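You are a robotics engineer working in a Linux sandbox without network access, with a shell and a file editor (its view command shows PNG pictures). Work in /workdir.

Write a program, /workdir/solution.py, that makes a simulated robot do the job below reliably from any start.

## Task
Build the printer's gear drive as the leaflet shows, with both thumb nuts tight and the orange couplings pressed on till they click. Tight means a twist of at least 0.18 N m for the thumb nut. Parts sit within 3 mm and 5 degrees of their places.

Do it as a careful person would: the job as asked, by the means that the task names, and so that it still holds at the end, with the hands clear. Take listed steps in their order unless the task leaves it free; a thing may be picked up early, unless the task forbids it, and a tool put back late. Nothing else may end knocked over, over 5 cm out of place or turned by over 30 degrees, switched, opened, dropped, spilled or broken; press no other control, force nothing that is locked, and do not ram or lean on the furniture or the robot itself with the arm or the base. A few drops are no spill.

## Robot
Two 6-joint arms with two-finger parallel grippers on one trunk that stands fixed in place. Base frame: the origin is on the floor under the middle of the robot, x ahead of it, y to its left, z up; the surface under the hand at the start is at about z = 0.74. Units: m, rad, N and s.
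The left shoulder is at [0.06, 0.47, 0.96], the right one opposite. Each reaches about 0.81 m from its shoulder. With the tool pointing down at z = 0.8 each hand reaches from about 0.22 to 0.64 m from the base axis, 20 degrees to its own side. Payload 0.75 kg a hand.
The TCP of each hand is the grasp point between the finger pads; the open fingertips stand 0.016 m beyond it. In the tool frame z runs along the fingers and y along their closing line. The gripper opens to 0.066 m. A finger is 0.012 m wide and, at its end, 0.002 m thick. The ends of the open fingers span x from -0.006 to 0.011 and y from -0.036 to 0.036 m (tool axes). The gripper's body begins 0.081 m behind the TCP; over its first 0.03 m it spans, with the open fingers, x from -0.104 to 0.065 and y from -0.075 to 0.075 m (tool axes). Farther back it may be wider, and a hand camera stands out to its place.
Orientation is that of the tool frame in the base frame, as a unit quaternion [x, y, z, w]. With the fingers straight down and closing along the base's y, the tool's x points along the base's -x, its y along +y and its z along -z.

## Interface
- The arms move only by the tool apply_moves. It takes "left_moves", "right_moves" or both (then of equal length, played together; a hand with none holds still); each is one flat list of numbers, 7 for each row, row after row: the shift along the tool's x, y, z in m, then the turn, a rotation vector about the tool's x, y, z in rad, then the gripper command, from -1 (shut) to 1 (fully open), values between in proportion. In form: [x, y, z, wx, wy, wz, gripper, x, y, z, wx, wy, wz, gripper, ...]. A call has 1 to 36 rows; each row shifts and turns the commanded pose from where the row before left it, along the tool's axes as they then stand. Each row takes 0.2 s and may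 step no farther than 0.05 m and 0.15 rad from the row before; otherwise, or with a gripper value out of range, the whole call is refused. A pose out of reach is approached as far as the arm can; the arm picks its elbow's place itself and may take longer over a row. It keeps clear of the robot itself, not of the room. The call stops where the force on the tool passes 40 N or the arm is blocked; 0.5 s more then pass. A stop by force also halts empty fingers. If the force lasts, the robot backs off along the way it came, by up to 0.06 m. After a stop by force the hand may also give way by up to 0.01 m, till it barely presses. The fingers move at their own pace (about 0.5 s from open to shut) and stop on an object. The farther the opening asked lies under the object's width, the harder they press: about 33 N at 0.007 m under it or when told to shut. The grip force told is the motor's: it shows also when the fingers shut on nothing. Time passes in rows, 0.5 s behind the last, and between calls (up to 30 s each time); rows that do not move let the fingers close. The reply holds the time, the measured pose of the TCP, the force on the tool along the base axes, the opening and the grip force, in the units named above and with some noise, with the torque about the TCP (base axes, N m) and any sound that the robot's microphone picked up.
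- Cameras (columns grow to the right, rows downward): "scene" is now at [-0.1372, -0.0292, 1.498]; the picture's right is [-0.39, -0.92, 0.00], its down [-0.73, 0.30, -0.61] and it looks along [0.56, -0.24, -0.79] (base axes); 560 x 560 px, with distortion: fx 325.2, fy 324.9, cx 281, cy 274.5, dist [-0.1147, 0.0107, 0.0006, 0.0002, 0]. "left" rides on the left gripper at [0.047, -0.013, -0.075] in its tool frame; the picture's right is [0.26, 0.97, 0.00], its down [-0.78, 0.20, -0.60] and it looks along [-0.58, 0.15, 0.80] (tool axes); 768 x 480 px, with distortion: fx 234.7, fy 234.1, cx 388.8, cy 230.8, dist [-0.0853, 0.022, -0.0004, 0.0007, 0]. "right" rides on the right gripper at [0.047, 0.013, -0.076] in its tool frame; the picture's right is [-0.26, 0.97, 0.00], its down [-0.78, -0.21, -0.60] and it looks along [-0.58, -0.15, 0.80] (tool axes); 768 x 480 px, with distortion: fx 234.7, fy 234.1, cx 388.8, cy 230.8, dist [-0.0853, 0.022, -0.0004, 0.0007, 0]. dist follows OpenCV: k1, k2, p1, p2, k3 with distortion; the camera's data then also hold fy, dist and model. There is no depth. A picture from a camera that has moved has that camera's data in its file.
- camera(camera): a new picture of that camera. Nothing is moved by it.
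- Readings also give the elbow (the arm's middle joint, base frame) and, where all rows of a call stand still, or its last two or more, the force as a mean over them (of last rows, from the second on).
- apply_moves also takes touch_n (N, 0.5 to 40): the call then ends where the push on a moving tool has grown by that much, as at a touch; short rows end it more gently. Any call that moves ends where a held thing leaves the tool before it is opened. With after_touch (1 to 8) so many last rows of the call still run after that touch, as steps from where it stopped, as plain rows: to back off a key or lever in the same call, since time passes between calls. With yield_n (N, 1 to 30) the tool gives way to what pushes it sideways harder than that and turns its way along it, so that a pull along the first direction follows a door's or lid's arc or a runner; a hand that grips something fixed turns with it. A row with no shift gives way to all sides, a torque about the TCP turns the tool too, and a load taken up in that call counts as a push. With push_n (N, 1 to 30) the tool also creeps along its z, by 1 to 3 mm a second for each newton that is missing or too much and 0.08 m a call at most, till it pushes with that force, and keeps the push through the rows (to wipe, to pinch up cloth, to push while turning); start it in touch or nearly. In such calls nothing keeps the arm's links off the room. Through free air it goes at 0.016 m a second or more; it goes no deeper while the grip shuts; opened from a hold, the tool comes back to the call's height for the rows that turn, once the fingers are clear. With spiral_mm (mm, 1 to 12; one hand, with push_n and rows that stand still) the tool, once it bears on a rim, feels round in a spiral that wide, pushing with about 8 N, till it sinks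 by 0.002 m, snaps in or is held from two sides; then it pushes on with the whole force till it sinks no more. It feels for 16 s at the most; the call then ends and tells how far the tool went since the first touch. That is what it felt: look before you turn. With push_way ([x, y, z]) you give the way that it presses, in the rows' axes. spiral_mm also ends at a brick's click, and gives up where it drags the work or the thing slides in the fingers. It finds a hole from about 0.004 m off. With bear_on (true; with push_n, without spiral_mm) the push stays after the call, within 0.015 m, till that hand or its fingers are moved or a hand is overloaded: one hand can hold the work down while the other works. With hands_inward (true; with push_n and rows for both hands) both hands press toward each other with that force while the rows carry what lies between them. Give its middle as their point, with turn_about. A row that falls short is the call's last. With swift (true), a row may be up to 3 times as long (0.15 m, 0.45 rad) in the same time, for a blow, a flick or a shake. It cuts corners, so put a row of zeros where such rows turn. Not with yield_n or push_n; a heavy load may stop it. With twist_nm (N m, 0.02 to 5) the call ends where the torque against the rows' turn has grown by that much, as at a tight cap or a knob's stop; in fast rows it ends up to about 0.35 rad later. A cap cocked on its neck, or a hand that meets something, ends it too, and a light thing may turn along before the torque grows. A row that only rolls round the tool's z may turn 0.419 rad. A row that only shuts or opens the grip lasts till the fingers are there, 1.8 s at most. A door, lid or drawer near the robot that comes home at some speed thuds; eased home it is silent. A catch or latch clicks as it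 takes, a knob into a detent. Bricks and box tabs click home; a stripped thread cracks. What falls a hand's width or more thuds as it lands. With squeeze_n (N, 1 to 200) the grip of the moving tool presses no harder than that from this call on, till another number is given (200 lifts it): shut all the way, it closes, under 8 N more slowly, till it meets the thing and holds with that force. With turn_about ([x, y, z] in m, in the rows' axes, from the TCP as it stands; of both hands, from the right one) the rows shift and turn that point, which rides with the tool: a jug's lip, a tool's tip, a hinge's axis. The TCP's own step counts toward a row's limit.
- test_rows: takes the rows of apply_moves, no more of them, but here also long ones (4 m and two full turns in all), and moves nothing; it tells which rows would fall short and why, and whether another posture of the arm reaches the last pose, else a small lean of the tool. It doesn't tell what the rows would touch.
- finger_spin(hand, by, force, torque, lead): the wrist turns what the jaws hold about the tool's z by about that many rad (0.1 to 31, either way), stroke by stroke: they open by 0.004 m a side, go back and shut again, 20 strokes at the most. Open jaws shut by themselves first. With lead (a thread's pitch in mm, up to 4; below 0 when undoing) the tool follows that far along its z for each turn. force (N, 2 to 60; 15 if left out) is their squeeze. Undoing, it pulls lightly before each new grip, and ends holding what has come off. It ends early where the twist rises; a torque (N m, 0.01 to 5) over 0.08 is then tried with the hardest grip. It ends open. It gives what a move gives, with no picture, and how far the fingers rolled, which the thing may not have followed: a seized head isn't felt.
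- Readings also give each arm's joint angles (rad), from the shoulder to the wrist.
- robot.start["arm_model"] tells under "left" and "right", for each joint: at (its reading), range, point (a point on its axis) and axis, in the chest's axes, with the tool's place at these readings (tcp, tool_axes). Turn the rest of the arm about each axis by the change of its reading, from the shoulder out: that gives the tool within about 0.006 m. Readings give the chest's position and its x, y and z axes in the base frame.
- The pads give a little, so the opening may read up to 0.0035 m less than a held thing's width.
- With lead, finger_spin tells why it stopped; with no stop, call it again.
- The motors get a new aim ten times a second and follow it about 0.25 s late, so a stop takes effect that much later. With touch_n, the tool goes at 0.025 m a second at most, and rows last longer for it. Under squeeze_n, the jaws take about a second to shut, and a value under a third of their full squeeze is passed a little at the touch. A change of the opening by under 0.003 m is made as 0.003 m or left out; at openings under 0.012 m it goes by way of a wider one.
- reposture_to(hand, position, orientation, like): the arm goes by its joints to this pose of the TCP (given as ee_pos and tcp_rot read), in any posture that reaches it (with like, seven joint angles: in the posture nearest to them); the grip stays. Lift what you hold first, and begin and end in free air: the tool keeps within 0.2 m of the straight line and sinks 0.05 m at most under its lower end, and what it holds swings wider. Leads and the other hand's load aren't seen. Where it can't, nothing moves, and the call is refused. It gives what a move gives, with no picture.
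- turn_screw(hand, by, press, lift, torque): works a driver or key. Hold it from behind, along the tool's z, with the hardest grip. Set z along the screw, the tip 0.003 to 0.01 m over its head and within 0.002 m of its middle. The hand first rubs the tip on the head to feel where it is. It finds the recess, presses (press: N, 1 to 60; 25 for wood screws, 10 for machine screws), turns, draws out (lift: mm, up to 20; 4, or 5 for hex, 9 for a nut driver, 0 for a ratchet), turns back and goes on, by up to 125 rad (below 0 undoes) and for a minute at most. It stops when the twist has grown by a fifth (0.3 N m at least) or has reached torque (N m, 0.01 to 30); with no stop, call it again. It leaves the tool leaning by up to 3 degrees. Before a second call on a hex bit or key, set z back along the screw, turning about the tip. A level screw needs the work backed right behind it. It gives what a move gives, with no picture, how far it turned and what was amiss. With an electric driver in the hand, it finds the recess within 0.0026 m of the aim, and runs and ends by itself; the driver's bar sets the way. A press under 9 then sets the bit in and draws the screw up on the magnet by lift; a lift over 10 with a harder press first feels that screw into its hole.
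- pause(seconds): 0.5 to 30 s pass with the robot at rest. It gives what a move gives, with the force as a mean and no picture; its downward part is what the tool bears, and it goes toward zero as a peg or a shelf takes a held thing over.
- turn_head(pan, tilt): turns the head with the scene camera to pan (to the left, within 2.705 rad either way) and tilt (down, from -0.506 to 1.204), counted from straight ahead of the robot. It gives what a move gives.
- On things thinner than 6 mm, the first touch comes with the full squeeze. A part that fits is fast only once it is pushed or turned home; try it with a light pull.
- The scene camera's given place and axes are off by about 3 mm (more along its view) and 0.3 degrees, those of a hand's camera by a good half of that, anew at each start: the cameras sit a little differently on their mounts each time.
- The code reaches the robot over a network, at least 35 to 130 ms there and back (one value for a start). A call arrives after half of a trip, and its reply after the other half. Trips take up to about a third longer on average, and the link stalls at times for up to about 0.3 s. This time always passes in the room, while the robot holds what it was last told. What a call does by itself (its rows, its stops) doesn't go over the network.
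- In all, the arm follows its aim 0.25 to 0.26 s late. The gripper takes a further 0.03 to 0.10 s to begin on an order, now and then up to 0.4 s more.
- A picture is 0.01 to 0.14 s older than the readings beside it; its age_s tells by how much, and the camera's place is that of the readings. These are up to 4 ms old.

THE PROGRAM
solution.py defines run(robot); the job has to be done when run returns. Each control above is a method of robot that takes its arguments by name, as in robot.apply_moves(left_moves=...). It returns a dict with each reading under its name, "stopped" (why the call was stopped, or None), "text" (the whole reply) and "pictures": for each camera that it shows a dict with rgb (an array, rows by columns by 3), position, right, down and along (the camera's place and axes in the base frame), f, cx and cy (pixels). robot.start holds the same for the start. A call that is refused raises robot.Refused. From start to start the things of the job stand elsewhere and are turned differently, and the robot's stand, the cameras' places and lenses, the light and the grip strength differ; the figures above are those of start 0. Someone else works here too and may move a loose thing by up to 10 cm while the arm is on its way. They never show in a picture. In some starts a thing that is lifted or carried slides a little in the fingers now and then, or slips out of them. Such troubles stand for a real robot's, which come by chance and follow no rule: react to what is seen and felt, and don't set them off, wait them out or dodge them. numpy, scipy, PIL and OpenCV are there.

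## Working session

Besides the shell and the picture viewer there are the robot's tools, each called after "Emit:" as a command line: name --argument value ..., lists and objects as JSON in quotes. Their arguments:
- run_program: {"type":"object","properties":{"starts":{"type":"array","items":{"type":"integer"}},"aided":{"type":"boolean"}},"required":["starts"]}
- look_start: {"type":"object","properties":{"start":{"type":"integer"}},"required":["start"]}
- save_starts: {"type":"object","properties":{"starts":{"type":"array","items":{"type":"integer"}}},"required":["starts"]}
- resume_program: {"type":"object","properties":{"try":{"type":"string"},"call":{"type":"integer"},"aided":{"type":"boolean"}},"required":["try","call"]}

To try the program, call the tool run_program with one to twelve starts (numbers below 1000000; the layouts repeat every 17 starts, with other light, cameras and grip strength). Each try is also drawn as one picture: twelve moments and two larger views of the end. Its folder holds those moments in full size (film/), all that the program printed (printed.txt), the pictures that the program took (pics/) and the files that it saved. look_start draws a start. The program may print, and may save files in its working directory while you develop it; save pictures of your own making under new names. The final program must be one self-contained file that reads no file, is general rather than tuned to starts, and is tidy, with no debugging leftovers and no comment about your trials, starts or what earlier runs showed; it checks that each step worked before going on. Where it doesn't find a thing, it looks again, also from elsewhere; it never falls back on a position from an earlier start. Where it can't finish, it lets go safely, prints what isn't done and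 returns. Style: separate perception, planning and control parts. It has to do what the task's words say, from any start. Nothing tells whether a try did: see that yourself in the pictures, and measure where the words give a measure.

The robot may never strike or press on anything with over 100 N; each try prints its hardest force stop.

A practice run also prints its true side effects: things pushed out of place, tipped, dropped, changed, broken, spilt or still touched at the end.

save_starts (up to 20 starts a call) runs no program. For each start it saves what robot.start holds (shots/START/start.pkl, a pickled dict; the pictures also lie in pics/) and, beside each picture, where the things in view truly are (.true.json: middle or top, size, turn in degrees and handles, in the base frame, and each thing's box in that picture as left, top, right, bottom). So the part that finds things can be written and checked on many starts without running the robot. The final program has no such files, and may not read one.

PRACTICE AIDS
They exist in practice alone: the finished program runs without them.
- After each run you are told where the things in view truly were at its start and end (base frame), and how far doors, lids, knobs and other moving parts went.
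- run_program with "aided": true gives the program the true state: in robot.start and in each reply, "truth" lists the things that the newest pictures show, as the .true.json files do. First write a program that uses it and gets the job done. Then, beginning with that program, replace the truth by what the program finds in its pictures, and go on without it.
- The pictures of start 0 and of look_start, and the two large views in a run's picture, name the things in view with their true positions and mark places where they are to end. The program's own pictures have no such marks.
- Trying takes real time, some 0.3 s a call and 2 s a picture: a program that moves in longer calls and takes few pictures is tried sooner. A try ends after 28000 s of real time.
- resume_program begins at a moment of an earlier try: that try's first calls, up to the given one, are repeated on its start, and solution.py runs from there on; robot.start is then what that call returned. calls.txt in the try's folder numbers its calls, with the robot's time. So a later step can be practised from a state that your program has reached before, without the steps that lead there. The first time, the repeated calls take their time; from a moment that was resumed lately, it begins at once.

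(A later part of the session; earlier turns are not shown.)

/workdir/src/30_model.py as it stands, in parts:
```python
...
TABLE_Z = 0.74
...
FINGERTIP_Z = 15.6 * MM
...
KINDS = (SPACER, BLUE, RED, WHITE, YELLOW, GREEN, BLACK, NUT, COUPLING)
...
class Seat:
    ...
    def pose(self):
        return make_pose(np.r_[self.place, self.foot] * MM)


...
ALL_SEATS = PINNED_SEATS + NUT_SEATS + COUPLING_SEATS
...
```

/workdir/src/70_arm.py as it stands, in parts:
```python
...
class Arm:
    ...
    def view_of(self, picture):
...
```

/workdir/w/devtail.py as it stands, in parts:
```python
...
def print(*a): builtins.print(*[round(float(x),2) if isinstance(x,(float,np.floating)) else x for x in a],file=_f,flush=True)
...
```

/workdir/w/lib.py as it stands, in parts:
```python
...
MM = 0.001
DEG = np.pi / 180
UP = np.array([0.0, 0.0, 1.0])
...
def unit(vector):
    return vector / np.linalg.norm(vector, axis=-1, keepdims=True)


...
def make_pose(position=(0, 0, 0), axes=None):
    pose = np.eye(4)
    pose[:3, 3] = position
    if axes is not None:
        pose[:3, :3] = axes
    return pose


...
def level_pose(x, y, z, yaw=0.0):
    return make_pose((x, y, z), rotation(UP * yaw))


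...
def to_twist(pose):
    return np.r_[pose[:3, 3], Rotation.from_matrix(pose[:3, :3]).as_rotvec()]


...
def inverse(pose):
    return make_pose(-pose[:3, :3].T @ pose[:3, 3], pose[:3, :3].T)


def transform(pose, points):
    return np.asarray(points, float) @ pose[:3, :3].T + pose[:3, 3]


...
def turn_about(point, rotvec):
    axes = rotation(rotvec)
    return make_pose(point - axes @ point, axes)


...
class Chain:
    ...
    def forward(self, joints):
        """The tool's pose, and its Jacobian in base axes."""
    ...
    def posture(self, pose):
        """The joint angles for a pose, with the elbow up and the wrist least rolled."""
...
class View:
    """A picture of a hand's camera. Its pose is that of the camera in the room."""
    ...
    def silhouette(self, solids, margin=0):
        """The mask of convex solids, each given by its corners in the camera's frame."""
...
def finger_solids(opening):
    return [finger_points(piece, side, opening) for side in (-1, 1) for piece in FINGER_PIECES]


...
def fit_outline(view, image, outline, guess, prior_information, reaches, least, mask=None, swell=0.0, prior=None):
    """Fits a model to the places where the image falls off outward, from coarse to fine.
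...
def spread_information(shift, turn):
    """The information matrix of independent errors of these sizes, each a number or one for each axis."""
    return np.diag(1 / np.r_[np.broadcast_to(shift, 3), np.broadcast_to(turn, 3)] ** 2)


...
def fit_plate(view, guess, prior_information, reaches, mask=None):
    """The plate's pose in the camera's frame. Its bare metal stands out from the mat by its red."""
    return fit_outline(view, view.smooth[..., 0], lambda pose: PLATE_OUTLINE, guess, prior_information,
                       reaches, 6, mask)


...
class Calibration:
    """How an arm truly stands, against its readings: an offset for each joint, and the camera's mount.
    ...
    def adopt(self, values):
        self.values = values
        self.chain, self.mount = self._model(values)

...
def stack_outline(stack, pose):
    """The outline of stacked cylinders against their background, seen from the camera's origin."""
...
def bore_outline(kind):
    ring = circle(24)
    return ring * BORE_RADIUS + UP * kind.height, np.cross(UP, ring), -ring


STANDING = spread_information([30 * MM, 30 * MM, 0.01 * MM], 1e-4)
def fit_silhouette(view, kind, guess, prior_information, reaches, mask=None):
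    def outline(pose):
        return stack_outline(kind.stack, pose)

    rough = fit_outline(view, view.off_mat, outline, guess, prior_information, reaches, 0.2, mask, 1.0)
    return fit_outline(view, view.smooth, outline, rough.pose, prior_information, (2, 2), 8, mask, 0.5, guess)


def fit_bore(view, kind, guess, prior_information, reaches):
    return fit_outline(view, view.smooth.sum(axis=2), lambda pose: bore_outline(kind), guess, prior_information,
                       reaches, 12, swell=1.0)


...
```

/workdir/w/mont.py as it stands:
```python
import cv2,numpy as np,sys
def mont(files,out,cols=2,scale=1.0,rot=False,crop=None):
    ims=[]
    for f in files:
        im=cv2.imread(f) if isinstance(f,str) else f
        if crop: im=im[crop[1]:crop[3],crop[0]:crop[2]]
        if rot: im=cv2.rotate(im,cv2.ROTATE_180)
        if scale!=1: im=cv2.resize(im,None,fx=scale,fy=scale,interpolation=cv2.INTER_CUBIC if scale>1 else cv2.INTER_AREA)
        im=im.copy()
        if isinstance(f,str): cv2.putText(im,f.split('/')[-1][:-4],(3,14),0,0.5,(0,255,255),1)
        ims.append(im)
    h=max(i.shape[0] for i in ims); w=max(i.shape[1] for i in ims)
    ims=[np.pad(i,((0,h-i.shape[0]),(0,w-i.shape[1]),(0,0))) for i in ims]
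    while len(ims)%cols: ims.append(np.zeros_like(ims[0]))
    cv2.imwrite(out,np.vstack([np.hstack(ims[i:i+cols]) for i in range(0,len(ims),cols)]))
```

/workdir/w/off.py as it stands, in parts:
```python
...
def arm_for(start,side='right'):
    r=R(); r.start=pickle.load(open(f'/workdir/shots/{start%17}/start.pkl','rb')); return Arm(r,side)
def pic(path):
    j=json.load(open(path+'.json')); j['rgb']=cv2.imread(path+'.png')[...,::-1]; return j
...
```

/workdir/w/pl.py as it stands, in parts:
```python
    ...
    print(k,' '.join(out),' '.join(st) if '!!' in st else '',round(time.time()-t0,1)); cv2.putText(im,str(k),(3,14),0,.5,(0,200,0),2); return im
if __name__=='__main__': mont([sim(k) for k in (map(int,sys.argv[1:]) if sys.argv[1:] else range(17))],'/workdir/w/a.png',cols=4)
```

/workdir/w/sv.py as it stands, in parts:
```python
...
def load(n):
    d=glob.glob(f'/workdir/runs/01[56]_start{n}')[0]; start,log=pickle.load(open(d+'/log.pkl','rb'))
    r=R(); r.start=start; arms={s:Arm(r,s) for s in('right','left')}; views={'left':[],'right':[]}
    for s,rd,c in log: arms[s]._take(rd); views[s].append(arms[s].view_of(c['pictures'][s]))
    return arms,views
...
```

```bash
cd /workdir; grep -v -E '^   (#|down)' runs/017_start0/out.txt | cut -c1-150 | head -150
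```

```text
MARK 0
cal right [-0.31  0.34  2.92  0.21  0.99 -0.08 -0.28  0.  ] [ 464.08 -284.92] 102.33
cal left [-0.18 -0.07  1.83  1.81 -4.36 -0.14 -0.2   0.01] [ 465.15 -283.79] 102.47
layout [ 464.08 -284.92] -77.67 cover (array([ 324., -264.]), np.float64(-87.0)) 13 parts, least weight 0.09
bringing the plate within reach 44.1
MARK 38
spacer at the pinion's end 44.1
 pick right brass spacer [329.62 -67.23] 56.41 0.0 39.0 44.1
   locate 1 65 72 [0.31 0.71] [-1.23 -0.99]
   at [-0.41  0.26  0.95 -3.36 -1.36  0.32] [ 8.2 13.2 -6.9]
   shut 12.2
   held [ 3.22  0.89 20.62] 19 19 [ 2.55 -0.24 20.53] 17 18 [ 2.29 -0.26 20.53]
   plate 157 168 [-0.01  0.14 -0.7   2.99  1.02 -0.06]
   hold 0 16 [ 0.  0. -0.] 12.2
spacer at the pinion's end: the brass spacer has slid in the fingers
   put [430. -50.] [2.73 5.52 8.09] [-0.6  3.4 19.9] 12.2
   plate 299 302 [ 1.09 -0.6   0.37  0.27 -2.31  4.79]
   plate 253 255 [-0.9   0.86  0.03  1.28 -5.17 -0.79]
layout [ 464.29 -284.14] -77.77 cover (array([ 324., -264.]), np.float64(-87.0)) 12 parts, least weight 0.08
spacer at the pinion's end 142.5
 pick right brass spacer [432.65 -44.98] 48.92 0.0 18.88 142.5
   locate 1 63 72 [0.2  0.17] [-1.27 -0.76]
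   at [-0.09 -0.5   0.1  -1.56 -3.02 -6.68] [-13.3 -17.3   3.4]
   shut 12.2
   held [ 4.8  -1.39 20.99] 20 21 [ 3.63 -0.19 20.69] 17 17 [ 3.42 -0.3  20.69]
   plate 160 165 [ 0.6  -0.5  -0.61  1.87  0.89  1.28]
   hold 17 17 [ 0.04 -0.03 -0.  ] 12.2
   engage [ 0.37 -1.77  1.9 ] [ 0.48  0.52 -5.2 ] [-3.4 -2.7  2.9]
   mesh 0.12 [ -0.09   0.61 -11.09] [2.5 2.  4.3] -0.07
   plate 180 182 [ 0.1   0.1  -0.78  5.07  1.13  0.44]
MARK 113
spacer at the other end 169.2
 pick left brass spacer [491.84  92.88] -31.47 0.0 15.5 115.7
   locate 1 64 72 [ 0.78 -1.1 ] [-1.54  0.43]
   at [-0.56  0.38 -0.1   0.37  2.38  1.21] [ 0.3  0.  -4.7]
   shut 12.2
   put [380. -10.] [ 0.02  0.2  -1.31] [ 15.5 -23.5  -6.1] 12.2
 pick right brass spacer [380.02  -9.8 ] 55.36 0.0 44.89 172.7
   locate 1 66 72 [0.31 0.54] [-1.43 -1.19]
   at [-0.31 -0.12  0.47  0.23  0.64 -2.05] [11.7 17.6 -4.2]
   shut 13.0
   held [ 2.69 -0.52 19.73] 20 21 [ 2.35 -0.12 19.45] 18 20 [ 2.15 -0.2  19.45]
   plate 154 173 [-0.14  0.23 -0.41  6.95 -3.29 -1.21]
   hold 18 18 [ 0.36  0.02 -0.  ] 12.2
   engage [-0.07  0.57  6.05] [ 0.17  0.02 -5.62] [ 1.8 -0.4  4.7]
   plate 175 178 [-0.01 -0.28  0.02 -2.91 -1.93 -1.62]
MARK 158
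blue gear 222.2
 pick right blue gear [ 391.65 -651.83] -28.87 0.0 81.57 222.2
   locate 1 39 71 [0.35 0.53] [-0.12  0.21]
   at [ 0.58 -0.4   0.59 -1.08 -3.57  0.59] [-6.3  3.5  5. ]
   shut 23.0
blue gear: the fingers shut to 23 mm, which does not fit the blue gear
   plate 290 302 [ 0.97 -0.58  0.1   0.04 -1.76  3.74]
   plate 247 255 [-0.74  0.88 -0.16  1.84 -3.98 -1.2 ]
layout [ 464.34 -284.16] -77.85 cover (array([ 324., -264.]), np.float64(-87.0)) 10 parts, least weight 0.08
blue gear 273.0
 pick right blue gear [ 392.75 -651.63] -28.76 0.0 82.5 273.0
   locate 1 38 71 [0.22 0.61] [-0.33  0.1 ]
   at [-0.05  0.36  0.14  3.48 -0.26  2.92] [-1.3  0.9  3.8]
   shut 11.2
   held [ 4.37  0.99 34.69] 32 47 [ 4.2  -0.51 34.41] 18 18 [ 4.34 -0.34 34.41]
   plate 165 169 [ 1.11 -0.77 -0.27  1.56  0.46  1.77]
   hold 18 18 [ 0.02 -0.01 -0.  ] 11.2
   engage [ 0.45 -0.46  3.7 ] [-0.88  0.72 -3.3 ] [1.9 1.1 4.3]
   plate 188 190 [ 0.19  0.18 -0.04  1.88  1.23 -0.43]
MARK 213
red gear 298.3
 pick right red gear [ 586.82 -490.37] -2.21 0.0 30.0 298.3
   locate 1 48 84 [-0.59  0.2 ] [0.62 0.41]
   at [ 0.35  0.03 -0.38 -2.06 -3.31  1.77] [-4.   0.2 -2.2]
   shut 11.5
   held [ 4.63 -0.11 34.59] 30 62 [ 4.53 -0.43 34.01] 18 18 [ 4.38 -0.36 34.01]
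   plate 195 223 [-0.42 -0.06 -0.18  1.21  1.7   1.51]
   hold 18 18 [ 0.01  0.01 -0.  ] 11.5
   engage [ 0.57 -0.05  2.46] [-0.22  0.04 -5.74] [1.6 0.8 3.8]
   plate 152 172 [ 0.47  0.1   0.08  2.89  3.29 -1.98]
MARK 238
white gear 323.3
 pick left white gear [297.3  156.06] -53.52 0.0 43.62 246.3
   locate 1 47 86 [0.48 0.27] [-0.13  0.17]
   at [-1.16  0.11 -0.14  3.09  7.23 -3.8 ] [-2.3  2.6  3.9]
   shut 11.9
   put [260.  50.] [ 1.29 -0.3  -0.62] [-4.2  9.3  3.9] 11.9
 pick right white gear [261.29  49.7 ] 39.03 0.0 13.85 326.2
   locate 1 49 85 [-0.87  0.59] [-0.17 -0.15]
   at [ 1.46  1.15  1.76  4.22 -5.14  0.56] [-0.4  0.5 -7.2]
   shut 11.9
   held [ 1.91 -1.35 34.79] 22 63 [ 1.15 -0.2  34.25] 20 20 [ 0.44 -0.39 34.25]
   plate 189 199 [-0.37 -0.04 -0.43 -2.67  0.35 -0.24]
   hold 20 20 [0.01 0.01 0.  ] 11.9
   engage [ 0.29 -0.12  3.41] [-0.66  0.23 -4.92] [-1.2  0.1  4.1]
   plate 195 198 [ 0.37  0.06 -0.06 -6.41 -0.31  0.38]
MARK 283
middle yellow gear 374.6
 pick right yellow gear [ 462.15 -458.74] -58.37 0.0 14.07 374.6
   locate 1 33 67 [ 0.02 -0.01] [-0.25 -0.49]
   at [ 0.16 -0.27 -0.62 -2.03  4.45  4.05] [11.7  0.5 -8.2]
   shut 11.5
   held [ 2.42  1.39 25.79] 18 41 [ 2.5  -0.07 25.69] 18 20 [ 2.43 -0.18 25.69]
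   plate 161 169 [ 0.03  0.03 -0.36 -6.21  0.87  0.16]
   hold 18 20 [-0.01 -0.04  0.  ] 11.5
   engage [ 0.16 -0.61  3.49] [ 1.19  1.89 -0.54] [ 2.9  1.4 16.2]
   plate 161 171 [-0.03  0.23 -0.28 -3.38  1.61 -0.04]
   hold 18 19 [ 0.06 -0.18  0.  ] 11.5
   engage [-0.84  0.19  3.42] [-1.18  0.51 -4.77] [0.1 1.6 3.6]
   plate 180 183 [ 0.02  0.06 -0.12 -7.    0.34  0.04]
MARK 313
outer yellow gear 408.9
 pick left yellow gear [449.88 100.56] -43.84 0.0 55.5 346.7
   locate 1 27 67 [ 0.31 -0.52] [-0.14  0.13]
   at [-1.14  1.06 -1.24  5.94  3.91 -0.85] [-4.1  3.9  1. ]
   shut 11.9
   put [370.   0.] [ 0.77 -1.84  0.9 ] [ 4.8 -7.1  1.1] 11.9
 pick right yellow gear [370.77  -1.84] 56.6 0.0 40.11 412.3
   locate 1 29 67 [-2.05 -0.85] [-0.16 -0.08]
   at [-0.54 -1.57 -0.4  -3.97  8.32  2.39] [2.2 4.  4. ]
   shut 27.7
outer yellow gear: the fingers shut to 28 mm, which does not fit the yellow gear
   plate 290 304 [ 0.93 -0.55  0.06 -0.32 -0.16  4.35]
   plate 244 252 [-0.62  0.67  0.1  -0.07 -4.03 -1.89]
layout [ 464.18 -284.28] -77.86 cover (array([ 324., -264.]), np.float64(-87.0)) 6 parts, least weight 0.08
outer yellow gear 490.3
 pick right yellow gear [370.04  -1.84] 56.66 0.0 39.81 490.3
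   locate 1 31 67 [-0.4  -0.39] [0.69 0.34]
   at [ 1.73  0.46 -1.79  0.48 -8.52 -1.5 ] [-11.  -16.8   3. ]
   shut 11.5
   held [ 1.94 -1.24 27.01] 14 40 [ 1.82  0.16 26.69] 19 20 [ 1.96 -0.39 26.68]
   plate 155 167 [ 0.71 -0.73 -0.28 12.94  1.67  2.6 ]
   hold 19 20 [ 0.01 -0.03 -0.  ] 11.5
   engage [ 0.24 -0.27  4.92] [-0.27  0.48 -5.84] [ 0.3 -0.2  4.3]
   plate 169 174 [-0.06  0.16 -0.23 14.05  0.83  0.32]
MARK 394
green gear 517.6
 pick right green gear [501.22 -58.09] 43.17 8.0 37.83 517.6
   locate 1 41 81 [ 0.15 -1.11] [-0.   -0.31]
   at [-0.5  -0.02  0.05  0.99 -0.02 -0.66] [10.8 11.1 -3.8]
   shut 11.2
   put [410. -30.] [-0.45 -0.51 -0.04] [-6.7 -7.9  4.7] 11.2
 pick right green gear [409.55 -30.51] 51.67 0.0 38.5 534.6
   locate 1 42 78 [-0.06  2.73] [ 0.07 -0.59]
   at [-0.55  0.24 -0.99  0.89  2.9   2.72] [2.7 2.3 4.2]
   shut 11.2
   held [ 3.86  0.44 24.91] 18 53 [ 3.12 -0.22 24.39] 18 19 [ 3.03 -0.14 24.39]
   plate 191 210 [-0.38  0.14  0.2  -0.18 -3.1  -1.67]
   hold 18 19 [-0.   -0.02  0.  ] 11.2
   engage [0.73 0.18 2.89] [ 0.14  0.17 -6.07] [2.3 0.6 5. ]
   plate 179 197 [ 0.29  0.2   0.09 -0.31 -0.11 -0.04]
MARK 432
black gear 558.0
```

```bash
cd /workdir; ls -la --time-style=full-iso runs/017_start0 runs/017_start1 | grep -E "out.txt|film.png|solution|calls"; grep -v -E '^   (#|down)' runs/017_start0/out.txt | cut -c1-150 | tail -n +151; echo; grep -v -E '^   (#|down|at |plate|locate|shut 1[12]|held)' runs/017_start1/out.txt | cut -c1-150
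```

```text
-rw-r--r--  1 agent agent   10516 1970-01-01 00:00:00.000000000 +0000 calls.txt
-rw-r--r--  1 agent agent 1087436 1970-01-01 00:00:00.000000000 +0000 film.png
-rw-r--r--  1 agent agent   10671 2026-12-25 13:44:09.621397620 +0000 out.txt
-rw-r--r--  1 agent agent   83285 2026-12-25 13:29:43.241584575 +0000 solution.py
-rw-r--r--  1 agent agent   15576 1970-01-01 00:00:00.000000000 +0000 calls.txt
-rw-r--r--  1 agent agent 1061946 1970-01-01 00:00:00.000000000 +0000 film.png
-rw-r--r--  1 agent agent   16199 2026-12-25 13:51:21.786779295 +0000 out.txt
-rw-r--r--  1 agent agent   83285 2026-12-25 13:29:40.642694463 +0000 solution.py
 pick right black gear [ 293.51 -563.04] -21.88 0.0 27.13 558.0
   locate 1 59 80 [0.58 0.44] [-0.07  0.28]
   at [ 0.43  0.41  0.2  -2.61 -1.7  -3.93] [-0.9 -0.2 -0.6]
   shut 11.9
   held [ 2.88  0.21 24.98] 47 55 [ 2.51 -0.25 24.61] 18 19 [ 2.35 -0.27 24.61]
   plate 197 200 [ 0.78 -0.1  -0.15  0.02  0.66 -0.12]
   hold 18 19 [-0.01 -0.01 -0.  ] 11.9
   engage [ 0.21 -0.25  2.9 ] [ 0.49 -0.26 -0.09] [-5.  -2.7 14.3]
   plate 197 201 [-0.22 -0.17 -0.05 -0.89  1.17  0.24]
   hold 18 19 [ 0.01 -0.11 -0.  ] 11.9
   engage [ 0.13 -0.02  1.74] [-0.57  0.1  -4.11] [1.3 2.4 4.8]
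   plate 206 207 [ 0.02 -0.05 -0.27  0.13  0.18 -0.34]
MARK 466

MARK 0
cal right [ 0.21 -0.05 -7.19 -1.72  4.5  -0.05 -0.15  0.01] [ 530.4  -228.26] 82.47
cal left [-0.17  0.04  0.45  1.24 -1.86  0.17  0.07  0.  ] [ 534.26 -221.74] 82.55
layout [ 530.4  -228.26] -97.53 cover (array([ 396., -228.]), np.float64(-84.0)) 13 parts, least weight 0.11
bringing the plate within reach 44.9
 slide [-10. -90.] ['yellow gear']
 pick right yellow gear [ 567.34 -416.36] -14.04 0.0 15.5 44.9
   put [ 470. -500.] [ 0.26 -0.05  1.77] [3.2 0.2 3.3] 11.5
   shut 35.6
bringing the plate within reach: the fingers shut to 36 mm, which does not fit the plate's middle pins
layout [ 528.61 -228.26] -97.77 cover (array([ 396., -228.]), np.float64(-84.0)) 13 parts, least weight 0.09
bringing the plate within reach 145.9
 slide [-10. -90.] []
   shut 33.6
   drag [  1.59  -8.55   0.12 -10.12   6.47   0.39] [21.4 13.2 -5.1] [  3.33 -11.14   8.07]
   drag [  5.54 -10.     0.22  -8.75   0.77 -16.87] [19.9 13.2 -5. ] [  8.36 -21.79   7.97]
   drag [  5.    -9.23   0.01   0.87  -4.85 -29.05] [15.1 12.9 -2.8] [ 12.39 -31.18   7.88]
   drag [  1.25  -3.46   0.19   0.84  -5.37 -11.95] [14.7 14.3 -2.9] [ 12.25 -34.88   7.94]
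   drag [ 0.11  1.1   0.28 -0.37  0.11  6.79] [15.3 12.4 -9.9] [ 11.2  -33.76   8.13]
   drag [-1.39  3.37  0.27 -1.28 -0.81  9.98] [16.5 11.8 -7.7] [  9.03 -30.35   8.28]
   drag [-0.72  2.68  0.22  1.81  3.56 10.57] [16.2 10.3 -8.4] [  7.8  -27.45   8.5 ]
   drag [-0.83 -0.08  0.08 -1.56  0.62  4.07] [ 10.8  10.1 -11.8] [  6.27 -26.54   8.53]
   drag [-1.47  5.14  0.01 -0.26 -3.5   0.32] [11.4  6.6 -7.8] [  4.32 -19.96   8.41]
 slid [ 0.31  3.86  0.    0.    0.   97.69]
MARK 113
spacer at the pinion's end 169.8
 pick right brass spacer [ 521.48 -573.86] -12.51 0.0 18.0 169.8
   hold 17 19 [-0.01 -0.06  0.  ] 12.9
   engage [-1.05  0.26  3.09] [-2.1   1.79  2.49] [ 9.3  4.2 12.2]
   hold 17 19 [-1.63  0.01  0.  ] 12.9
spacer at the pinion's end: the brass spacer has slid in the fingers
   put [ 470. -120.] [1.84 0.78 3.89] [-9.9 -7.7  6.3] 12.9
layout [ 517.91 -322.32] -103.35 cover (array([ 400., -232.]), np.float64(-84.0)) 13 parts, least weight 0.12
spacer at the pinion's end 242.6
 pick right brass spacer [ 474.34 -119.08] 39.81 0.0 24.0 242.6
   hold 18 18 [-0.01 -0.03  0.  ] 12.6
   engage [ 0.41 -0.42  4.01] [-0.54  0.29 -4.36] [1.9 1.1 4. ]
   mesh 0.12 [ -0.79   0.08 -13.26] [2.5 2.9 3.9] 0.06
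MARK 194
spacer at the other end 269.0
 pick right brass spacer [458.64 -25.08] 47.67 8.0 31.05 269.0
   put [430. -50.] [ 0.56  0.08 -0.29] [-11.4 -11.9   2.9] 12.3
 pick right brass spacer [430.56 -49.92] 48.08 0.0 38.59 286.9
   hold 15 16 [-0.01 -0.05 -0.  ] 12.3
   engage [-0.24 -0.83  3.1 ] [-0.24 -0.22 -2.67] [-4.6 -0.6 10.1]
   hold 15 16 [-0.   -0.06 -0.  ] 12.3
   engage [0.07 0.35 4.82] [-1.19  0.37 -4.89] [ 1.  -0.8  3.8]
   mesh 0.12 [ -2.     3.59 -12.12] [ 4.2  0.5 15.6] 0.1
   mesh -0.12 [ -1.31   2.24 -12.38] [ 2.   0.6 13.8] 0.07
   mesh 0.25 [ -0.17  -1.69 -13.25] [-2.9  0.  15.4] 0.06
   mesh -0.25 [ -0.77  -1.66 -14.14] [ 3.1  1.3 19. ] 0.11
   mesh 0.12 [ -0.92  -1.29 -15.03] [-8.   1.7 18. ] 0.06
   mesh -0.12 [ -1.15   0.08 -16.4 ] [-10.2   1.2  17.8] 0.06
spacer at the other end: the spacer at the other end does not go down its pin
   put [ 370. -410.] [2.3  0.78 1.6 ] [-3.6 -0.7  3.4] 12.0
layout [ 517.48 -322.29] -103.44 cover (array([ 400., -232.]), np.float64(-84.0)) 12 parts, least weight 0.11
spacer at the other end 369.0
 pick right brass spacer [ 369.62 -410.97] 10.57 0.0 22.11 369.0
   hold 15 16 [ 0.05  0.02 -0.  ] 12.0
   engage [-0.21 -0.3   3.68] [-0.64  0.79 -5.79] [ 2.4 -0.2  3.4]
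   mesh 0.12 [ -0.54   0.11 -13.08] [-6.5 -0.5  3.2] 0.04
MARK 304
blue gear 397.2
 pick right blue gear [ 381.13 -548.64] -13.49 0.0 35.5 397.2
   hold 20 20 [-0.01 -0.11 -0.  ] 11.2
   engage [-0.59 -0.36  4.65] [-0.4  -1.31 -7.52] [-1.7 -1.1  5.2]
MARK 327
red gear 419.5
 pick right red gear [ 558.45 -512.57] 15.18 0.0 14.18 419.5
   hold 19 20 [ 0.04 -0.1   0.  ] 11.2
   engage [ 0.21 -0.56  1.98] [-0.06 -1.13 -3.2 ] [-1.6  0.   2.6]
MARK 353
white gear 443.4
 pick left white gear [418.38 210.48] -36.21 0.0 92.46 342.8
   put [350.  10.] [-1.26 -0.61 -0.02] [ 1.8 -2.2  3.1] 11.2
 pick right white gear [348.74   9.39] 58.36 0.0 44.07 446.2
white gear: the white gear is not where it was seen
layout [ 517.36 -322.28] -103.45 cover (array([ 396., -228.]), np.float64(-84.0)) 9 parts, least weight 0.11
white gear 515.1
 pick right white gear [286.74  18.35] 64.45 0.0 29.37 515.1
   shut 19.6
white gear: the fingers shut to 20 mm, which does not fit the white gear
layout [ 517.81 -322.25] -103.47 cover (array([ 400., -232.]), np.float64(-84.0)) 9 parts, least weight 0.11
white gear 573.0
 pick right white gear [287.28  18.04] 64.39 0.0 29.92 573.0
   shut 19.6
white gear: the fingers shut to 20 mm, which does not fit the white gear
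layout [ 517.51 -322.33] -103.46 cover (array([ 400., -232.]), np.float64(-84.0)) 9 parts, least weight 0.14
white gear 627.7
 pick right white gear [289.14  16.97] 64.16 0.0 31.83 627.7
   hold 19 19 [-0.01 -0.01 -0.  ] 11.8
   engage [-0.02 -0.02  2.41] [-0.17  0.19 -2.76] [-1.8 -1.3  8. ]
   hold 19 19 [ 0.02  0.   -0.  ] 11.8
   engage [0.43 0.42 2.84] [-1.01  0.92 -4.54] [2.5 1.  4.4]
MARK 502
middle yellow gear 662.0
 pick right yellow gear [ 469.93 -501.93] -4.38 0.0 17.57 662.0
   hold 20 21 [ 0.04  0.1  -0.  ] 11.5
   engage [-0.33  0.22  1.92] [-0.39 -0.84 -4.74] [1.1 1.7 4.4]
MARK 525
outer yellow gear 685.2
 pick right yellow gear [509.8    7.47] 46.29 28.0 22.31 685.2
   shut 27.4
outer yellow gear: the fingers shut to 27 mm, which does not fit the yellow gear
layout [ 517.71 -322.3 ] -103.46 cover (array([ 400., -232.]), np.float64(-84.0)) 7 parts, least weight 0.12
outer yellow gear 738.5
 pick right yellow gear [512.23   4.56] 45.96 28.0 19.62 738.5
   put [430. -50.] [ 0.36 -0.14  0.97] [-7.4 -8.1  3.3] 11.5
 pick right yellow gear [430.36 -50.14] 48.07 0.0 38.5 758.7
   hold 19 19 [ 0.03 -0.02  0.  ] 11.5
   engage [ 0.12 -0.32  2.68] [ 0.4   0.87 -2.94] [2.9 0.1 5.2]
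   hold 19 19 [-0.02 -0.02 -0.  ] 11.5
   engage [0.02 1.31 3.39] [-0.38 -0.03 -1.88] [-9.8 -1.6  9.2]
   hold 18 19 [ 0.01 -0.06 -0.  ] 11.5
   engage [0.81 0.14 3.04] [-0.24  1.11 -4.3 ] [3.1 0.5 3.9]
MARK 611
green gear 792.5
 pick left green gear [304.09 100.26] -56.99 0.0 48.94 712.3
   put [270.  50.] [-0.42 -0.37  0.19] [-5.2 10.8  4.2] 11.8
 pick right green gear [269.58  49.63] 57.4 0.0 14.27 795.3
   hold 17 18 [ 0.08 -0.05 -0.  ] 11.2
   engage [-0.55 -1.12  2.35] [ 0.04 -0.5  -3.32] [-1.7 -0.2  7.5]
MARK 653
black gear 842.0
 pick right black gear [ 380.54 -666.82] -31.03 0.0 93.62 842.0
   hold 20 21 [ 0.01  0.12 -0.  ] 11.2
   engage [-0.66  0.1   4.89] [-2.78  3.34  1.77] [ 3.6  1.9 13.4]
   hold 20 21 [-0.47 -0.08  0.  ] 11.2
   engage [ 0.46 -0.42  4.23] [-1.56 -0.3  -4.67] [3.9 1.7 6.1]
   mesh 0.12 [-1.59 -0.17 -6.7 ] [-14.4  -3.   10.3] -0.07
   mesh -0.12 [-1.36 -0.26 -7.23] [ 3.9  2.7 13.7] 0.09
   mesh 0.25 [ -0.49  -1.38 -12.58] [-4.5 -0.3  4.1] 0.03
MARK 689
```

```bash
cd /workdir; grep -v -E '^   (#|down|mesh|drag)' runs/017_start1/out.txt | cut -c1-130 | awk 'NR>=18' | grep -E "pick|at |held|plate|engage|locate|shut" | head -64;  grep -v -E '^   (#|down|mesh|drag)' runs/017_start1/out.txt | cut -c1-130 | tail -18 | head -12
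```

```text
   plate 251 259 [-0.68 -0.93 -0.41 -0.54 -0.6  -0.62]
bringing the plate within reach 145.9
   plate 215 219 [-0.67  0.32 -0.27 -7.77 -1.21 -1.  ]
   at [ 0.47 -0.41  0.71  2.46 -4.47 -0.26] [1.4 1.7 3.8]
   shut 33.6
   plate 234 237 [ -1.03  -1.85  -0.9  -10.51   1.09 -97.37]
spacer at the pinion's end 169.8
 pick right brass spacer [ 521.48 -573.86] -12.51 0.0 18.0 169.8
   locate 1 62 72 [0.03 1.04] [-1.41  0.82]
   at [-1.41  0.11 -0.87  1.62  2.31  2.41] [13.2 -3.5 -7.5]
   shut 12.9
   held [ 4.97 -0.18 22.67] 26 27 [ 4.98  0.2  22.51] 19 19 [ 4.93  0.36 22.51]
   plate 154 162 [ 0.48  0.49 -1.02 -1.03  2.8   0.28]
   engage [-1.05  0.26  3.09] [-2.1   1.79  2.49] [ 9.3  4.2 12.2]
   plate 152 164 [ 0.18  0.21 -1.31 -2.38  4.17 -0.27]
spacer at the pinion's end: the brass spacer has slid in the fingers
   plate 308 316 [ -0.93   2.26  -0.58   2.16   3.71 -21.19]
   plate 254 259 [-1.09 -0.77 -0.76  0.57 -1.59 -2.34]
spacer at the pinion's end 242.6
 pick right brass spacer [ 474.34 -119.08] 39.81 0.0 24.0 242.6
   locate 1 62 72 [-0.15 -0.35] [-1.34 -0.7 ]
   at [-0.31  0.52  0.44  1.01  0.76  4.02] [-11.9  -9.8   1.9]
   shut 12.9
   held [ 3.28  0.14 21.26] 21 23 [ 3.14 -0.24 21.46] 18 18 [ 2.84 -0.28 21.46]
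   plate 152 168 [ 0.46  0.85 -0.85 -1.87  3.27 -0.16]
   engage [ 0.41 -0.42  4.01] [-0.54  0.29 -4.36] [1.9 1.1 4. ]
   plate 169 171 [-0.33  0.1  -0.84 -2.06  3.76 -0.6 ]
spacer at the other end 269.0
 pick right brass spacer [458.64 -25.08] 47.67 8.0 31.05 269.0
   locate 1 57 72 [-0.92 -0.84] [-1.07 -0.7 ]
   at [ 0.69  0.67  0.16  0.51 -2.82  2.35] [ 2.   3.2 -7.9]
   shut 12.3
 pick right brass spacer [430.56 -49.92] 48.08 0.0 38.59 286.9
   locate 1 65 72 [2.84 0.62] [-1.67 -1.05]
   at [-0.05  0.46  0.64  0.45 -2.59 -2.97] [-7.5 -7.6 -0.4]
   shut 12.3
   held [ 5.99  0.73 22.35] 23 25 [ 4.65 -0.46 22.36] 15 16 [ 4.35 -0.5  22.36]
   plate 219 231 [-0.2  -0.05 -0.68 -6.16  0.38  2.61]
   engage [-0.24 -0.83  3.1 ] [-0.24 -0.22 -2.67] [-4.6 -0.6 10.1]
   plate 220 235 [ -0.67  -0.34   3.51  -5.82 -35.8   -2.57]
   engage [0.07 0.35 4.82] [-1.19  0.37 -4.89] [ 1.  -0.8  3.8]
spacer at the other end: the spacer at the other end does not go down its pin
   plate 306 316 [ -1.2    2.15  -0.45   1.22   2.99 -24.12]
   plate 257 261 [-0.76 -1.07 -0.94  0.85 -1.46 -1.09]
spacer at the other end 369.0
 pick right brass spacer [ 369.62 -410.97] 10.57 0.0 22.11 369.0
   locate 1 60 72 [2.48 1.25] [-1.76  0.04]
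   at [-2.24 -0.23 -1.18 -1.65  8.2   6.58] [-5.7 -1.6  1.8]
   shut 12.0
   held [ 6.51 -0.19 22.79] 22 27 [ 5.85  0.   23.09] 16 16 [ 5.7  -0.07 23.1 ]
   plate 223 235 [ 0.15  1.02 -1.02 -6.82  2.21  1.72]
   engage [-0.21 -0.3   3.68] [-0.64  0.79 -5.79] [ 2.4 -0.2  3.4]
   plate 211 228 [-0.    0.36 -1.23 -6.57  2.77 -0.33]
 pick right blue gear [ 381.13 -548.64] -13.49 0.0 35.5 397.2
   locate 1 41 71 [0.01 1.55] [-0.38 -0.  ]
   at [ 0.67  0.15  0.48 -1.27 -1.59 -1.27] [-7.9  1.3  1.5]
   shut 11.2
   held [ 2.88  0.22 33.94] 30 44 [ 2.38 -0.43 33.87] 20 21 [ 2.51  0.24 33.87]
   plate 169 172 [ 0.11  0.51 -1.02  2.89  5.16 -0.07]
   engage [-0.59 -0.36  4.65] [-0.4  -1.31 -7.52] [-1.7 -1.1  5.2]
   plate 182 184 [-0.22 -0.02 -1.19  2.5   5.79 -0.53]
 pick right red gear [ 558.45 -512.57] 15.18 0.0 14.18 419.5
   locate 1 53 84 [0.83 0.64] [-0.17  0.01]
   at [ 0.21 -1.04 -0.21  3.02  2.42 -4.44] [-7.4  0.8  2.1]
   hold 17 18 [ 0.08 -0.05 -0.  ] 11.2
   engage [-0.55 -1.12  2.35] [ 0.04 -0.5  -3.32] [-1.7 -0.2  7.5]
   plate 223 238 [ 0.25 -0.38 -1.07 -6.48  2.29 -1.12]
MARK 653
black gear 842.0
 pick right black gear [ 380.54 -666.82] -31.03 0.0 93.62 842.0
   locate 1 55 77 [0.16 0.84] [-0.31  0.31]
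   at [-0.64  0.56 -1.17  3.51  6.46  0.84] [ 4.9 -3.5 -1.1]
   shut 11.2
   held [ 4.87 -0.52 25.76] 44 56 [ 4.12  0.28 25.76] 20 21 [ 4.29  0.29 25.76]
   plate 197 199 [ 0.5   0.7  -0.59 -6.17  5.24  0.9 ]
   hold 20 21 [ 0.01  0.12 -0.  ] 11.2
```

```bash
cd /workdir; cat > w/rr.py <<'E'
import sys,re; sys.path.insert(0,'/workdir/w')
from off import *
KN={k.name:k for k in KINDS}; SN={s.name:s for s in ALL_SEATS}
class Run:
    def __init__(s,name):
        s.d=f'/workdir/runs/{name}'; s.marks={k:pickle.loads(v) for k,v in pickle.load(open(s.d+'/marks.pkl','rb')).items()}; s.n=int(name.split('start')[1])
        s.lines=open(s.d+'/out.txt').read().split('\n'); st=s.marks[max(s.marks)]; s.arms={}
        for side in('left','right'):
            a=arm_for(s.n,side)
            for k,v in st['arms'][side]['cal'].items(): setattr(a.calibration,k,v)
            a.calibration.adopt(a.calibration.values); s.arms[side]=a
    def view(s,call,opening=.066,joints=None):
        f=glob.glob(f'{s.d}/pics/{call:03d}_*.png')[0]; side='left' if 'left' in os.path.basename(f) else 'right'; a=s.arms[side]; p=pic(f[:-4])
        a.reading=dict(a.reading); a.reading[side+'_width']=opening; a.joints=a.told.posture(View(p).read_pose@inverse(a.calibration.told_mount)); v=a.view_of(p); v.arm=a; v.call=call; return v
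    def plate(s,call):
        k=min([m for m in s.marks if m>=call]+[max(s.marks)]); return s.marks[k]['layout']['plate']
def nums(l): return [float(x) for x in re.findall(r'-?\d+\.?\d*(?:e-?\d+)?',l)]
def picks(r):
    out=[]
    for i,l in enumerate(r.lines):
        if l.startswith(' pick'):
            blk=[]
            for m in r.lines[i+1:]:
                if not m.startswith('  '): break
                blk.append(m)
            kind=[k for k in KINDS if k.name in l][0]; out.append((l.split()[1],kind,np.array(nums(l)[:2])*MM,[int(m.split()[1]) for m in blk if m.startswith('   #')],blk))
    return out
E
cat > w/t1.py <<'E'
import sys; sys.path.insert(0,'/workdir/w')
from rr import *
FREE=spread_information([.03,.03,.01],1e-4)
for name in('017_start0','017_start1'):
    r=Run(name)
    for side,kind,xy,calls,blk in picks(r):
        if not any('held' in m for m in blk): continue
        v1=r.view(calls[0],kind.grip_width+.018); v2=r.view(calls[1],kind.grip_width-.0013); G=level_pose(*xy,TABLE_Z)
        f1=fit_silhouette(v1,kind,inverse(v1.pose)@G,STANDING,(12,6,3,2)); b1=fit_bore(v1,kind,f1.pose,STANDING,(3,2,2))
        f2=fit_silhouette(v2,kind,inverse(v2.pose)@v1.pose@b1.pose,STANDING,(6,3,2)); b2=fit_bore(v2,kind,f2.pose,STANDING,(3,2,2))
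        tool=v2.pose@inverse(v2.arm.calibration.mount); h=-tool[:3,0]; P1,P2=(v1.pose@b1.pose)[:3,3]+UP*kind.height,(v2.pose@b2.pose)[:3,3]+UP*kind.height
        t1,t2=[((P-v.pose[:3,3])@h)/(v.pose[2,3]-P[2]) for P,v in((P1,v1),(P2,v2))]
        dz=((P2-P1)@h)/(t2-t1)
        zb=fit_outline(v2,v2.smooth.sum(axis=2),lambda p:bore_outline(kind),b2.pose,FREE,(2,2),12); 
        zs=fit_outline(v2,v2.smooth,lambda p:stack_outline(kind.stack,p),f2.pose,FREE,(2,2),8)
        eng=[nums(m)[5] for m in blk if 'engage' in m]; pl=[nums(m)[4] for m in blk if 'plate' in m][:1]
        print(name[-1],kind.name[:6],np.round(xy,2),b1.inliers,'t %.2f %.2f'%(t1,t2),'dz tri %.1f'%(dz*1e3),'bore %.1f'%((v2.pose@zb.pose)[2,3]*1e3-740),'sil %.1f'%((v2.pose@zs.pose)[2,3]*1e3-740),'sil-bore %.1f'%(((v2.pose@f2.pose)[:3,3]-P2)@h*1e3),eng,pl)
E
python3 w/t1.py
```

```text
Traceback (most recent call last):
  File "/workdir/w/t1.py", line 8, in <module>
    v1=r.view(calls[0],kind.grip_width+.018); v2=r.view(calls[1],kind.grip_width-.0013); G=level_pose(*xy,TABLE_Z)
  File "/workdir/w/rr.py", line 13, in view
    f=glob.glob(f'{s.d}/pics/{call:03d}_*.png')[0]; side='left' if 'left' in os.path.basename(f) else 'right'; a=s.arms[side]; p=pic(f[:-4])
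      ~~~~~~~~~~~~~~~~~~~~~~~~~~~~~~~~~~~~~~~~~^^^
IndexError: list index out of range
```

```bash
cd /workdir; ls runs/017_start0/pics | grep png | tr '\n' ' '; echo; grep '#' runs/017_start0/out.txt | tr -d ' #' | tr '\n' ' '; head -12 runs/017_start0/calls.txt
```

```text
000_left.png 000_right.png 000_scene.png 003_right.png 006_right.png 008_right.png 011_right.png 013_right.png 016_right.png 018_right.png 021_right.png 024_right.png 026_right.png 029_right.png 031_right.png 035_left.png 038_left.png 040_left.png 042_left.png 045_left.png 047_left.png 051_right.png 062_right.png 066_right.png 082_left.png 085_left.png 087_left.png 091_right.png 093_right.png 095_right.png 098_right.png 100_right.png 102_right.png 105_right.png 107_right.png 110_right.png 115_right.png 120_right.png 135_right.png 139_left.png 158_right.png 167_right.png 172_right.png 185_right.png 187_right.png 198_left.png 200_left.png 202_left.png 206_right.png 208_right.png 210_right.png 213_right.png 215_right.png 217_right.png 219_right.png 221_right.png 224_right.png 229_right.png 233_right.png 245_right.png 247_right.png 254_right.png 259_right.png 271_right.png 275_left.png 294_right.png 303_right.png 307_right.png 319_right.png 321_right.png 329_right.png 333_right.png 339_right.png 351_right.png 354_left.png 373_right.png 388_left.png 390_left.png 392_left.png 395_right.png 397_right.png 399_right.png 402_right.png 404_right.png 406_right.png 408_right.png 410_right.png 412_right.png 421_right.png 426_right.png 436_right.png 438_right.png 454_right.png 459_right.png 463_right.png 475_right.png 477_right.png 486_right.png 490_right.png 497_right.png 509_right.png 
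3 5 7 9 11 13 15 17 19 21 23 25 28 30 32 34 36 38 41 50 54 67 69 71 74 76 78 80 82 84 86 88 90 95 99 113 116 133 142 146 158 160 170 172 174 177 179 181 183 185 187 189 191 193 198 202 213 215 222 226 238 241 259 268 272 283 285 292 296 302 313 316 334 348 350 352 355 357 359 361 363 365 367 369 371 380 384 394 396 411 416 420 432 434 442 446 453 465 1 2.0 s apply_moves
2 4.0 s apply_moves
3 4.1 s camera
4 6.1 s apply_moves
5 6.2 s camera
6 9.2 s apply_moves
7 9.2 s camera
8 16.3 s apply_moves
9 16.3 s camera
10 20.3 s apply_moves
11 20.4 s camera
12 22.2 s apply_moves
```

```bash
cd /workdir; python3 - <<'E'
s=open('w/rr.py').read()
s=s.replace("        for side in('left','right'):\n","        fs=sorted([f for f in glob.glob(s.d+'/pics/*.png') if not os.path.basename(f).startswith('000')],key=lambda f:int(os.path.basename(f).split('_')[0])); cs=[int(l.split()[1]) for l in s.lines if l.startswith('   #')]; s.files=dict(zip(cs[::-1],fs[::-1]))\n        for side in('left','right'):\n",1)
s=s.replace("f=glob.glob(f'{s.d}/pics/{call:03d}_*.png')[0];","f=s.files[call];")
open('w/rr.py','w').write(s)
E
python3 w/t1.py
```

```text
0 brass  [ 0.33 -0.07] 24 t 0.40 0.69 dz tri 1.0 bore -0.7 sil -1.3 sil-bore -0.3 [] [-0.7]
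0 brass  [ 0.43 -0.04] 24 t 0.38 0.67 dz tri 4.0 bore -0.6 sil -1.7 sil-bore -0.3 [-5.2] [-0.61]
0 brass  [ 0.38 -0.01] 24 t 0.38 0.70 dz tri -0.2 bore -1.7 sil -1.8 sil-bore -0.2 [-5.62] [-0.41]
0 blue g [ 0.39 -0.65] 24 t 0.39 0.52 dz tri 4.4 bore -2.8 sil 1.0 sil-bore 0.0 [-3.3] [-0.27]
0 red ge [ 0.59 -0.49] 24 t 0.36 0.52 dz tri 4.5 bore -2.8 sil 1.4 sil-bore -0.2 [-5.74] [-0.18]
0 white  [0.26 0.05] 24 t 0.42 0.57 dz tri 9.3 bore -2.9 sil 1.0 sil-bore -0.6 [-4.92] [-0.43]
0 yellow [ 0.46 -0.46] 24 t 0.36 0.54 dz tri 3.5 bore -3.8 sil 2.0 sil-bore -0.1 [-0.54, -4.77] [-0.36]
0 yellow [ 0.37 -0.  ] 24 t 0.37 0.54 dz tri 2.6 bore -3.6 sil -1.5 sil-bore 0.3 [-5.84] [-0.28]
0 green  [ 0.41 -0.03] 24 t 0.36 0.54 dz tri -0.3 bore -4.4 sil -2.3 sil-bore -0.2 [-6.07] [0.2]
0 black  [ 0.29 -0.56] 24 t 0.36 0.55 dz tri 3.5 bore -4.0 sil 1.2 sil-bore -0.1 [-0.09, -4.11] [-0.15]
1 yellow [ 0.57 -0.42] 24 t 0.39 0.48 dz tri 4.5 bore -7.2 sil -0.2 sil-bore -0.2 [] [-0.37]
1 brass  [ 0.52 -0.57] 24 t 0.41 0.62 dz tri -2.3 bore -7.3 sil -4.0 sil-bore -0.1 [2.49] [-1.02]
1 brass  [ 0.47 -0.12] 24 t 0.36 0.66 dz tri 1.0 bore -2.0 sil -0.2 sil-bore -0.2 [-4.36] [-0.85]
1 brass  [ 0.43 -0.05] 24 t 0.35 0.64 dz tri 5.4 bore -0.1 sil -0.2 sil-bore -0.5 [-2.67, -4.89] [-0.68]
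1 brass  [ 0.37 -0.41] 24 t 0.38 0.61 dz tri 1.8 bore -4.0 sil -1.7 sil-bore -0.4 [-5.79] [-1.02]
1 blue g [ 0.38 -0.55] 24 t 0.41 0.54 dz tri -1.5 bore -8.0 sil -0.5 sil-bore 0.4 [-7.52] [-1.02]
1 red ge [ 0.56 -0.51] 24 t 0.37 0.53 dz tri 2.1 bore -7.2 sil -2.3 sil-bore -0.1 [-3.2] [-1.1]
1 white  [0.29 0.02] 24 t 0.35 0.51 dz tri 6.3 bore -1.9 sil 0.7 sil-bore -0.3 [-2.76, -4.54] [-0.59]
1 yellow [ 0.47 -0.5 ] 24 t 0.40 0.54 dz tri -2.7 bore -6.7 sil -2.4 sil-bore -0.0 [-4.74] [-0.99]
1 yellow [ 0.43 -0.05] 24 t 0.36 0.53 dz tri 11.8 bore -2.6 sil 0.0 sil-bore -0.5 [-2.94, -1.88, -4.3] [-1.3]
1 green  [0.27 0.05] 24 t 0.30 0.51 dz tri 12.6 bore -3.0 sil 0.9 sil-bore -0.7 [-3.32] [-0.76]
1 black  [ 0.38 -0.67] 24 t 0.38 0.52 dz tri 0.3 bore -9.2 sil -2.1 sil-bore -0.0 [1.77, -4.67] [-0.59]
```

```bash
cd /workdir; cat > w/cs.py <<'E'
import sys; sys.path.insert(0,'/workdir/w')
from rr import *
from scipy.optimize import least_squares
def sightings(r,side='right'):
    out=[]
    ks=sorted(k for k in r.marks if r.marks[k]['layout']); first=r.marks[ks[0]]['layout']['plate']
    for c,f in sorted(r.files.items()):
        if side not in os.path.basename(f): continue
        i=r.lines.index(f'   # {c}'); nxt=r.lines[i+1]; op=.066
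        if 'locate' in nxt or 'held' in nxt: op=.032 if 'locate' in nxt else .012
        elif 'plate' in nxt and ('hold' in r.lines[i+2]): op=.012
        elif 'plate' in nxt and r.lines[i+2].startswith('MARK'): op=.024
        v=r.view(c,op); v.hidden|=v.silhouette([transform(inverse(v.arm.calibration.mount),s) for s in finger_solids(.066)],3) if op==.066 else False
        P=r.plate(c); f=fit_plate(v,inverse(v.pose)@P,spread_information(.02,.1),(12,6,3,2,2))
        if f.support>.8 and f.inliers>120: out.append((v.joints,f.pose,f.information,P,c))
    return out
if __name__=='__main__':
  for name in sys.argv[1:]:
    r=Run(name); S=sightings(r); c=r.arms['right'].calibration
    pickle.dump((S,c.told_chain,c.finger_mount,c.values),open(f'/workdir/w/s_{name}.pkl','wb')); print(name,len(S))
E
python3 w/cs.py 017_start0 017_start1
cat > w/cs2.py <<'E'
import sys; sys.path.insert(0,'/workdir/w')
from off import *
from scipy.optimize import least_squares
NAMES=['q2','q3','q4','q5','q6','mx','my','mz','tiltx','tilty','z','f2','f3','f5','L1','L2','hx','hy','hz','a2x','a2z','a5x']
SP=np.r_[np.array([.3,.3,4,2.5,4,.15,.15,.15,.5,.5])*DEG,.003,np.array([1,1,1])*DEG,.002,.002,.002,.002,.002,np.array([.5,.5,.5])*DEG]
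def campose(ch,mount,x,q):
    c=copy(ch); c.axes=c.axes.copy(); c.points=c.points.copy(); c.tool=c.tool.copy()
    T,J=ch.forward(q); tz=J[2]  # dz/dq of tcp
    pose=np.eye(4); P=[]
    for a,p,an in zip(ch.axes,ch.points,q-ch.rest): P.append(transform(pose,p)); pose=pose@turn_about(p,a*an)
    r=lambda a,b:np.hypot(*(a-b)[:2])
    q=q+np.r_[0,x[:5]]+np.array([0,x[11]*(r(P[4],P[1])-.45)/.45,x[12]*(r(P[4],P[2])-.27)/.27,0,x[13]*T[2,0],0])
    d=unit(ch.points[2]-ch.points[1])*x[14]; c.points[2:]+=d; c.tool[:3,3]+=d
    d=unit(ch.points[4]-ch.points[2])*x[15]; c.points[3:]+=d; c.tool[:3,3]+=d
    B=turn_about(ch.points[0],np.array([x[8],x[9],0])); B[2,3]+=x[10]
    return B@c.pose(q)@make_pose(x[16:19])@turn_about(UP*FINGERTIP_Z,x[5:8])@mount
def study(S,ch,mount,sets,show=False):
    ep=[0]
    for a,b in zip(S,S[1:]): ep.append(ep[-1]+(np.linalg.norm((a[3]-b[3])[:2,3])>.02))
    W=[np.linalg.cholesky(np.linalg.inv(np.linalg.inv(s[2]+spread_information(.1,1.))+Calibration.REPEATABILITY)).T for s in S]; P0=[S[ep.index(e)][3] for e in range(ep[-1]+1)]
    for extra in sets:
        idx=list(range(8))+[NAMES.index(n) for n in extra]; n=len(idx)
        def raw(y):
            x=np.zeros(len(SP)); x[idx]=y[:n]; PP=[P@level_pose(*y[n+3*e:n+3*e+2],0,y[n+3*e+2]) for e,P in enumerate(P0)]
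            return np.array([to_twist(inverse(campose(ch,mount,x,s[0])@s[1])@PP[e]) for s,e in zip(S,ep)])
        def f(y): return np.r_[np.einsum('nij,nj->ni',W,raw(y)).ravel(),y[:n]/SP[idx]]
        R=least_squares(f,np.zeros(n+3*len(P0)),x_scale=.01,max_nfev=6,loss='soft_l1',f_scale=2); sd=np.sqrt(np.diag(np.linalg.inv(R.jac.T@R.jac)))
        sc=[1e3 if NAMES[i] in('z','L1','L2','hx','hy','hz') else 1/DEG for i in idx]
        print('  %.0f'%(2*R.cost),len(S)*6,' '.join('%s %.2f±%.2f'%(NAMES[i],R.x[k]*sc[k],sd[k]*sc[k]) for k,i in enumerate(idx) if k>=8 or (k<5 and show)),'| med',np.median(np.abs(raw(R.x)),axis=0)*1e3)
if __name__=='__main__':
  for name in sys.argv[1:]:
    S,ch,mount,v=pickle.load(open(f'/workdir/w/s_{name}.pkl','rb')); print(name)
    study(S,ch,mount,[[],['tiltx','tilty'],['z'],['f2','f3','f5'],['L1','L2'],['hx','hy','hz'],['tiltx','tilty','z','f2','f3','f5','L1','L2','hx','hy','hz']])
E
time python3 w/cs2.py 017_start0 017_start1
```

```text
017_start0 55
017_start1 59
017_start0
  421 330  | med [0.31 0.79 0.48 3.24 2.07 3.15]
  440 330 tiltx 0.48±0.06 tilty 0.01±0.07 | med [0.4  0.6  0.32 3.4  5.84 3.33]
  456 330 z 0.85±0.60 | med [0.32 0.75 0.69 3.14 2.6  3.34]
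  436 330 f2 -0.05±0.13 f3 0.08±0.24 f5 -0.06±0.13 | med [0.31 0.77 0.45 3.07 2.19 3.13]
  406 330 L1 -0.57±0.50 L2 -1.91±0.64 | med [0.42 0.69 0.5  2.29 2.32 3.26]
  4875 330 hx -1.28±0.65 hy 1.51±0.50 hz -0.59±0.74 | med [ 7.05  2.09  1.41 10.63 20.27  5.28]
  4446 330 tiltx 0.40±0.14 tilty 0.19±0.21 z -0.52±1.76 f2 -0.02±0.28 f3 0.04±0.46 f5 -0.04±0.25 L1 0.74±0.95 L2 -1.26±1.52 hx -1.29±0.69 hy 1.21±0.48 hz 0.02±1.38 | med [ 6.4   1.9   1.4   9.57 13.76  6.25]
017_start1
  3521 354  | med [ 2.99  2.19  0.75  5.11 10.69  4.67]
  1498 354 tiltx -0.83±0.07 tilty 0.56±0.11 | med [1.63 0.5  0.82 6.72 6.38 3.06]
  3228 354 z -4.23±1.13 | med [ 2.03  2.21  0.8   6.39 11.2   5.59]
  3502 354 f2 0.15±0.15 f3 -0.13±0.36 f5 -0.09±0.22 | med [ 2.92  2.14  0.88  4.89 10.89  4.72]
  4854 354 L1 -1.78±0.85 L2 8.84±1.17 | med [ 2.65  2.82  0.71 12.99 19.21  5.13]
  4209 354 hx -2.46±0.32 hy 7.33±0.39 hz 3.74±1.19 | med [ 1.94  1.53  1.26 17.11 21.01  4.67]
  1722 354 tiltx -0.74±0.08 tilty 0.12±0.14 z -6.21±1.94 f2 0.45±0.23 f3 -0.25±0.42 f5 -0.41±0.23 L1 -3.44±0.80 L2 -2.85±1.18 hx -1.50±0.31 hy 1.35±0.37 hz -3.13±1.69 | med [1.18 1.56 0.32 9.95 6.35 5.35]
real	0m32.732s
user	0m32.530s
sys	0m0.051s
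```

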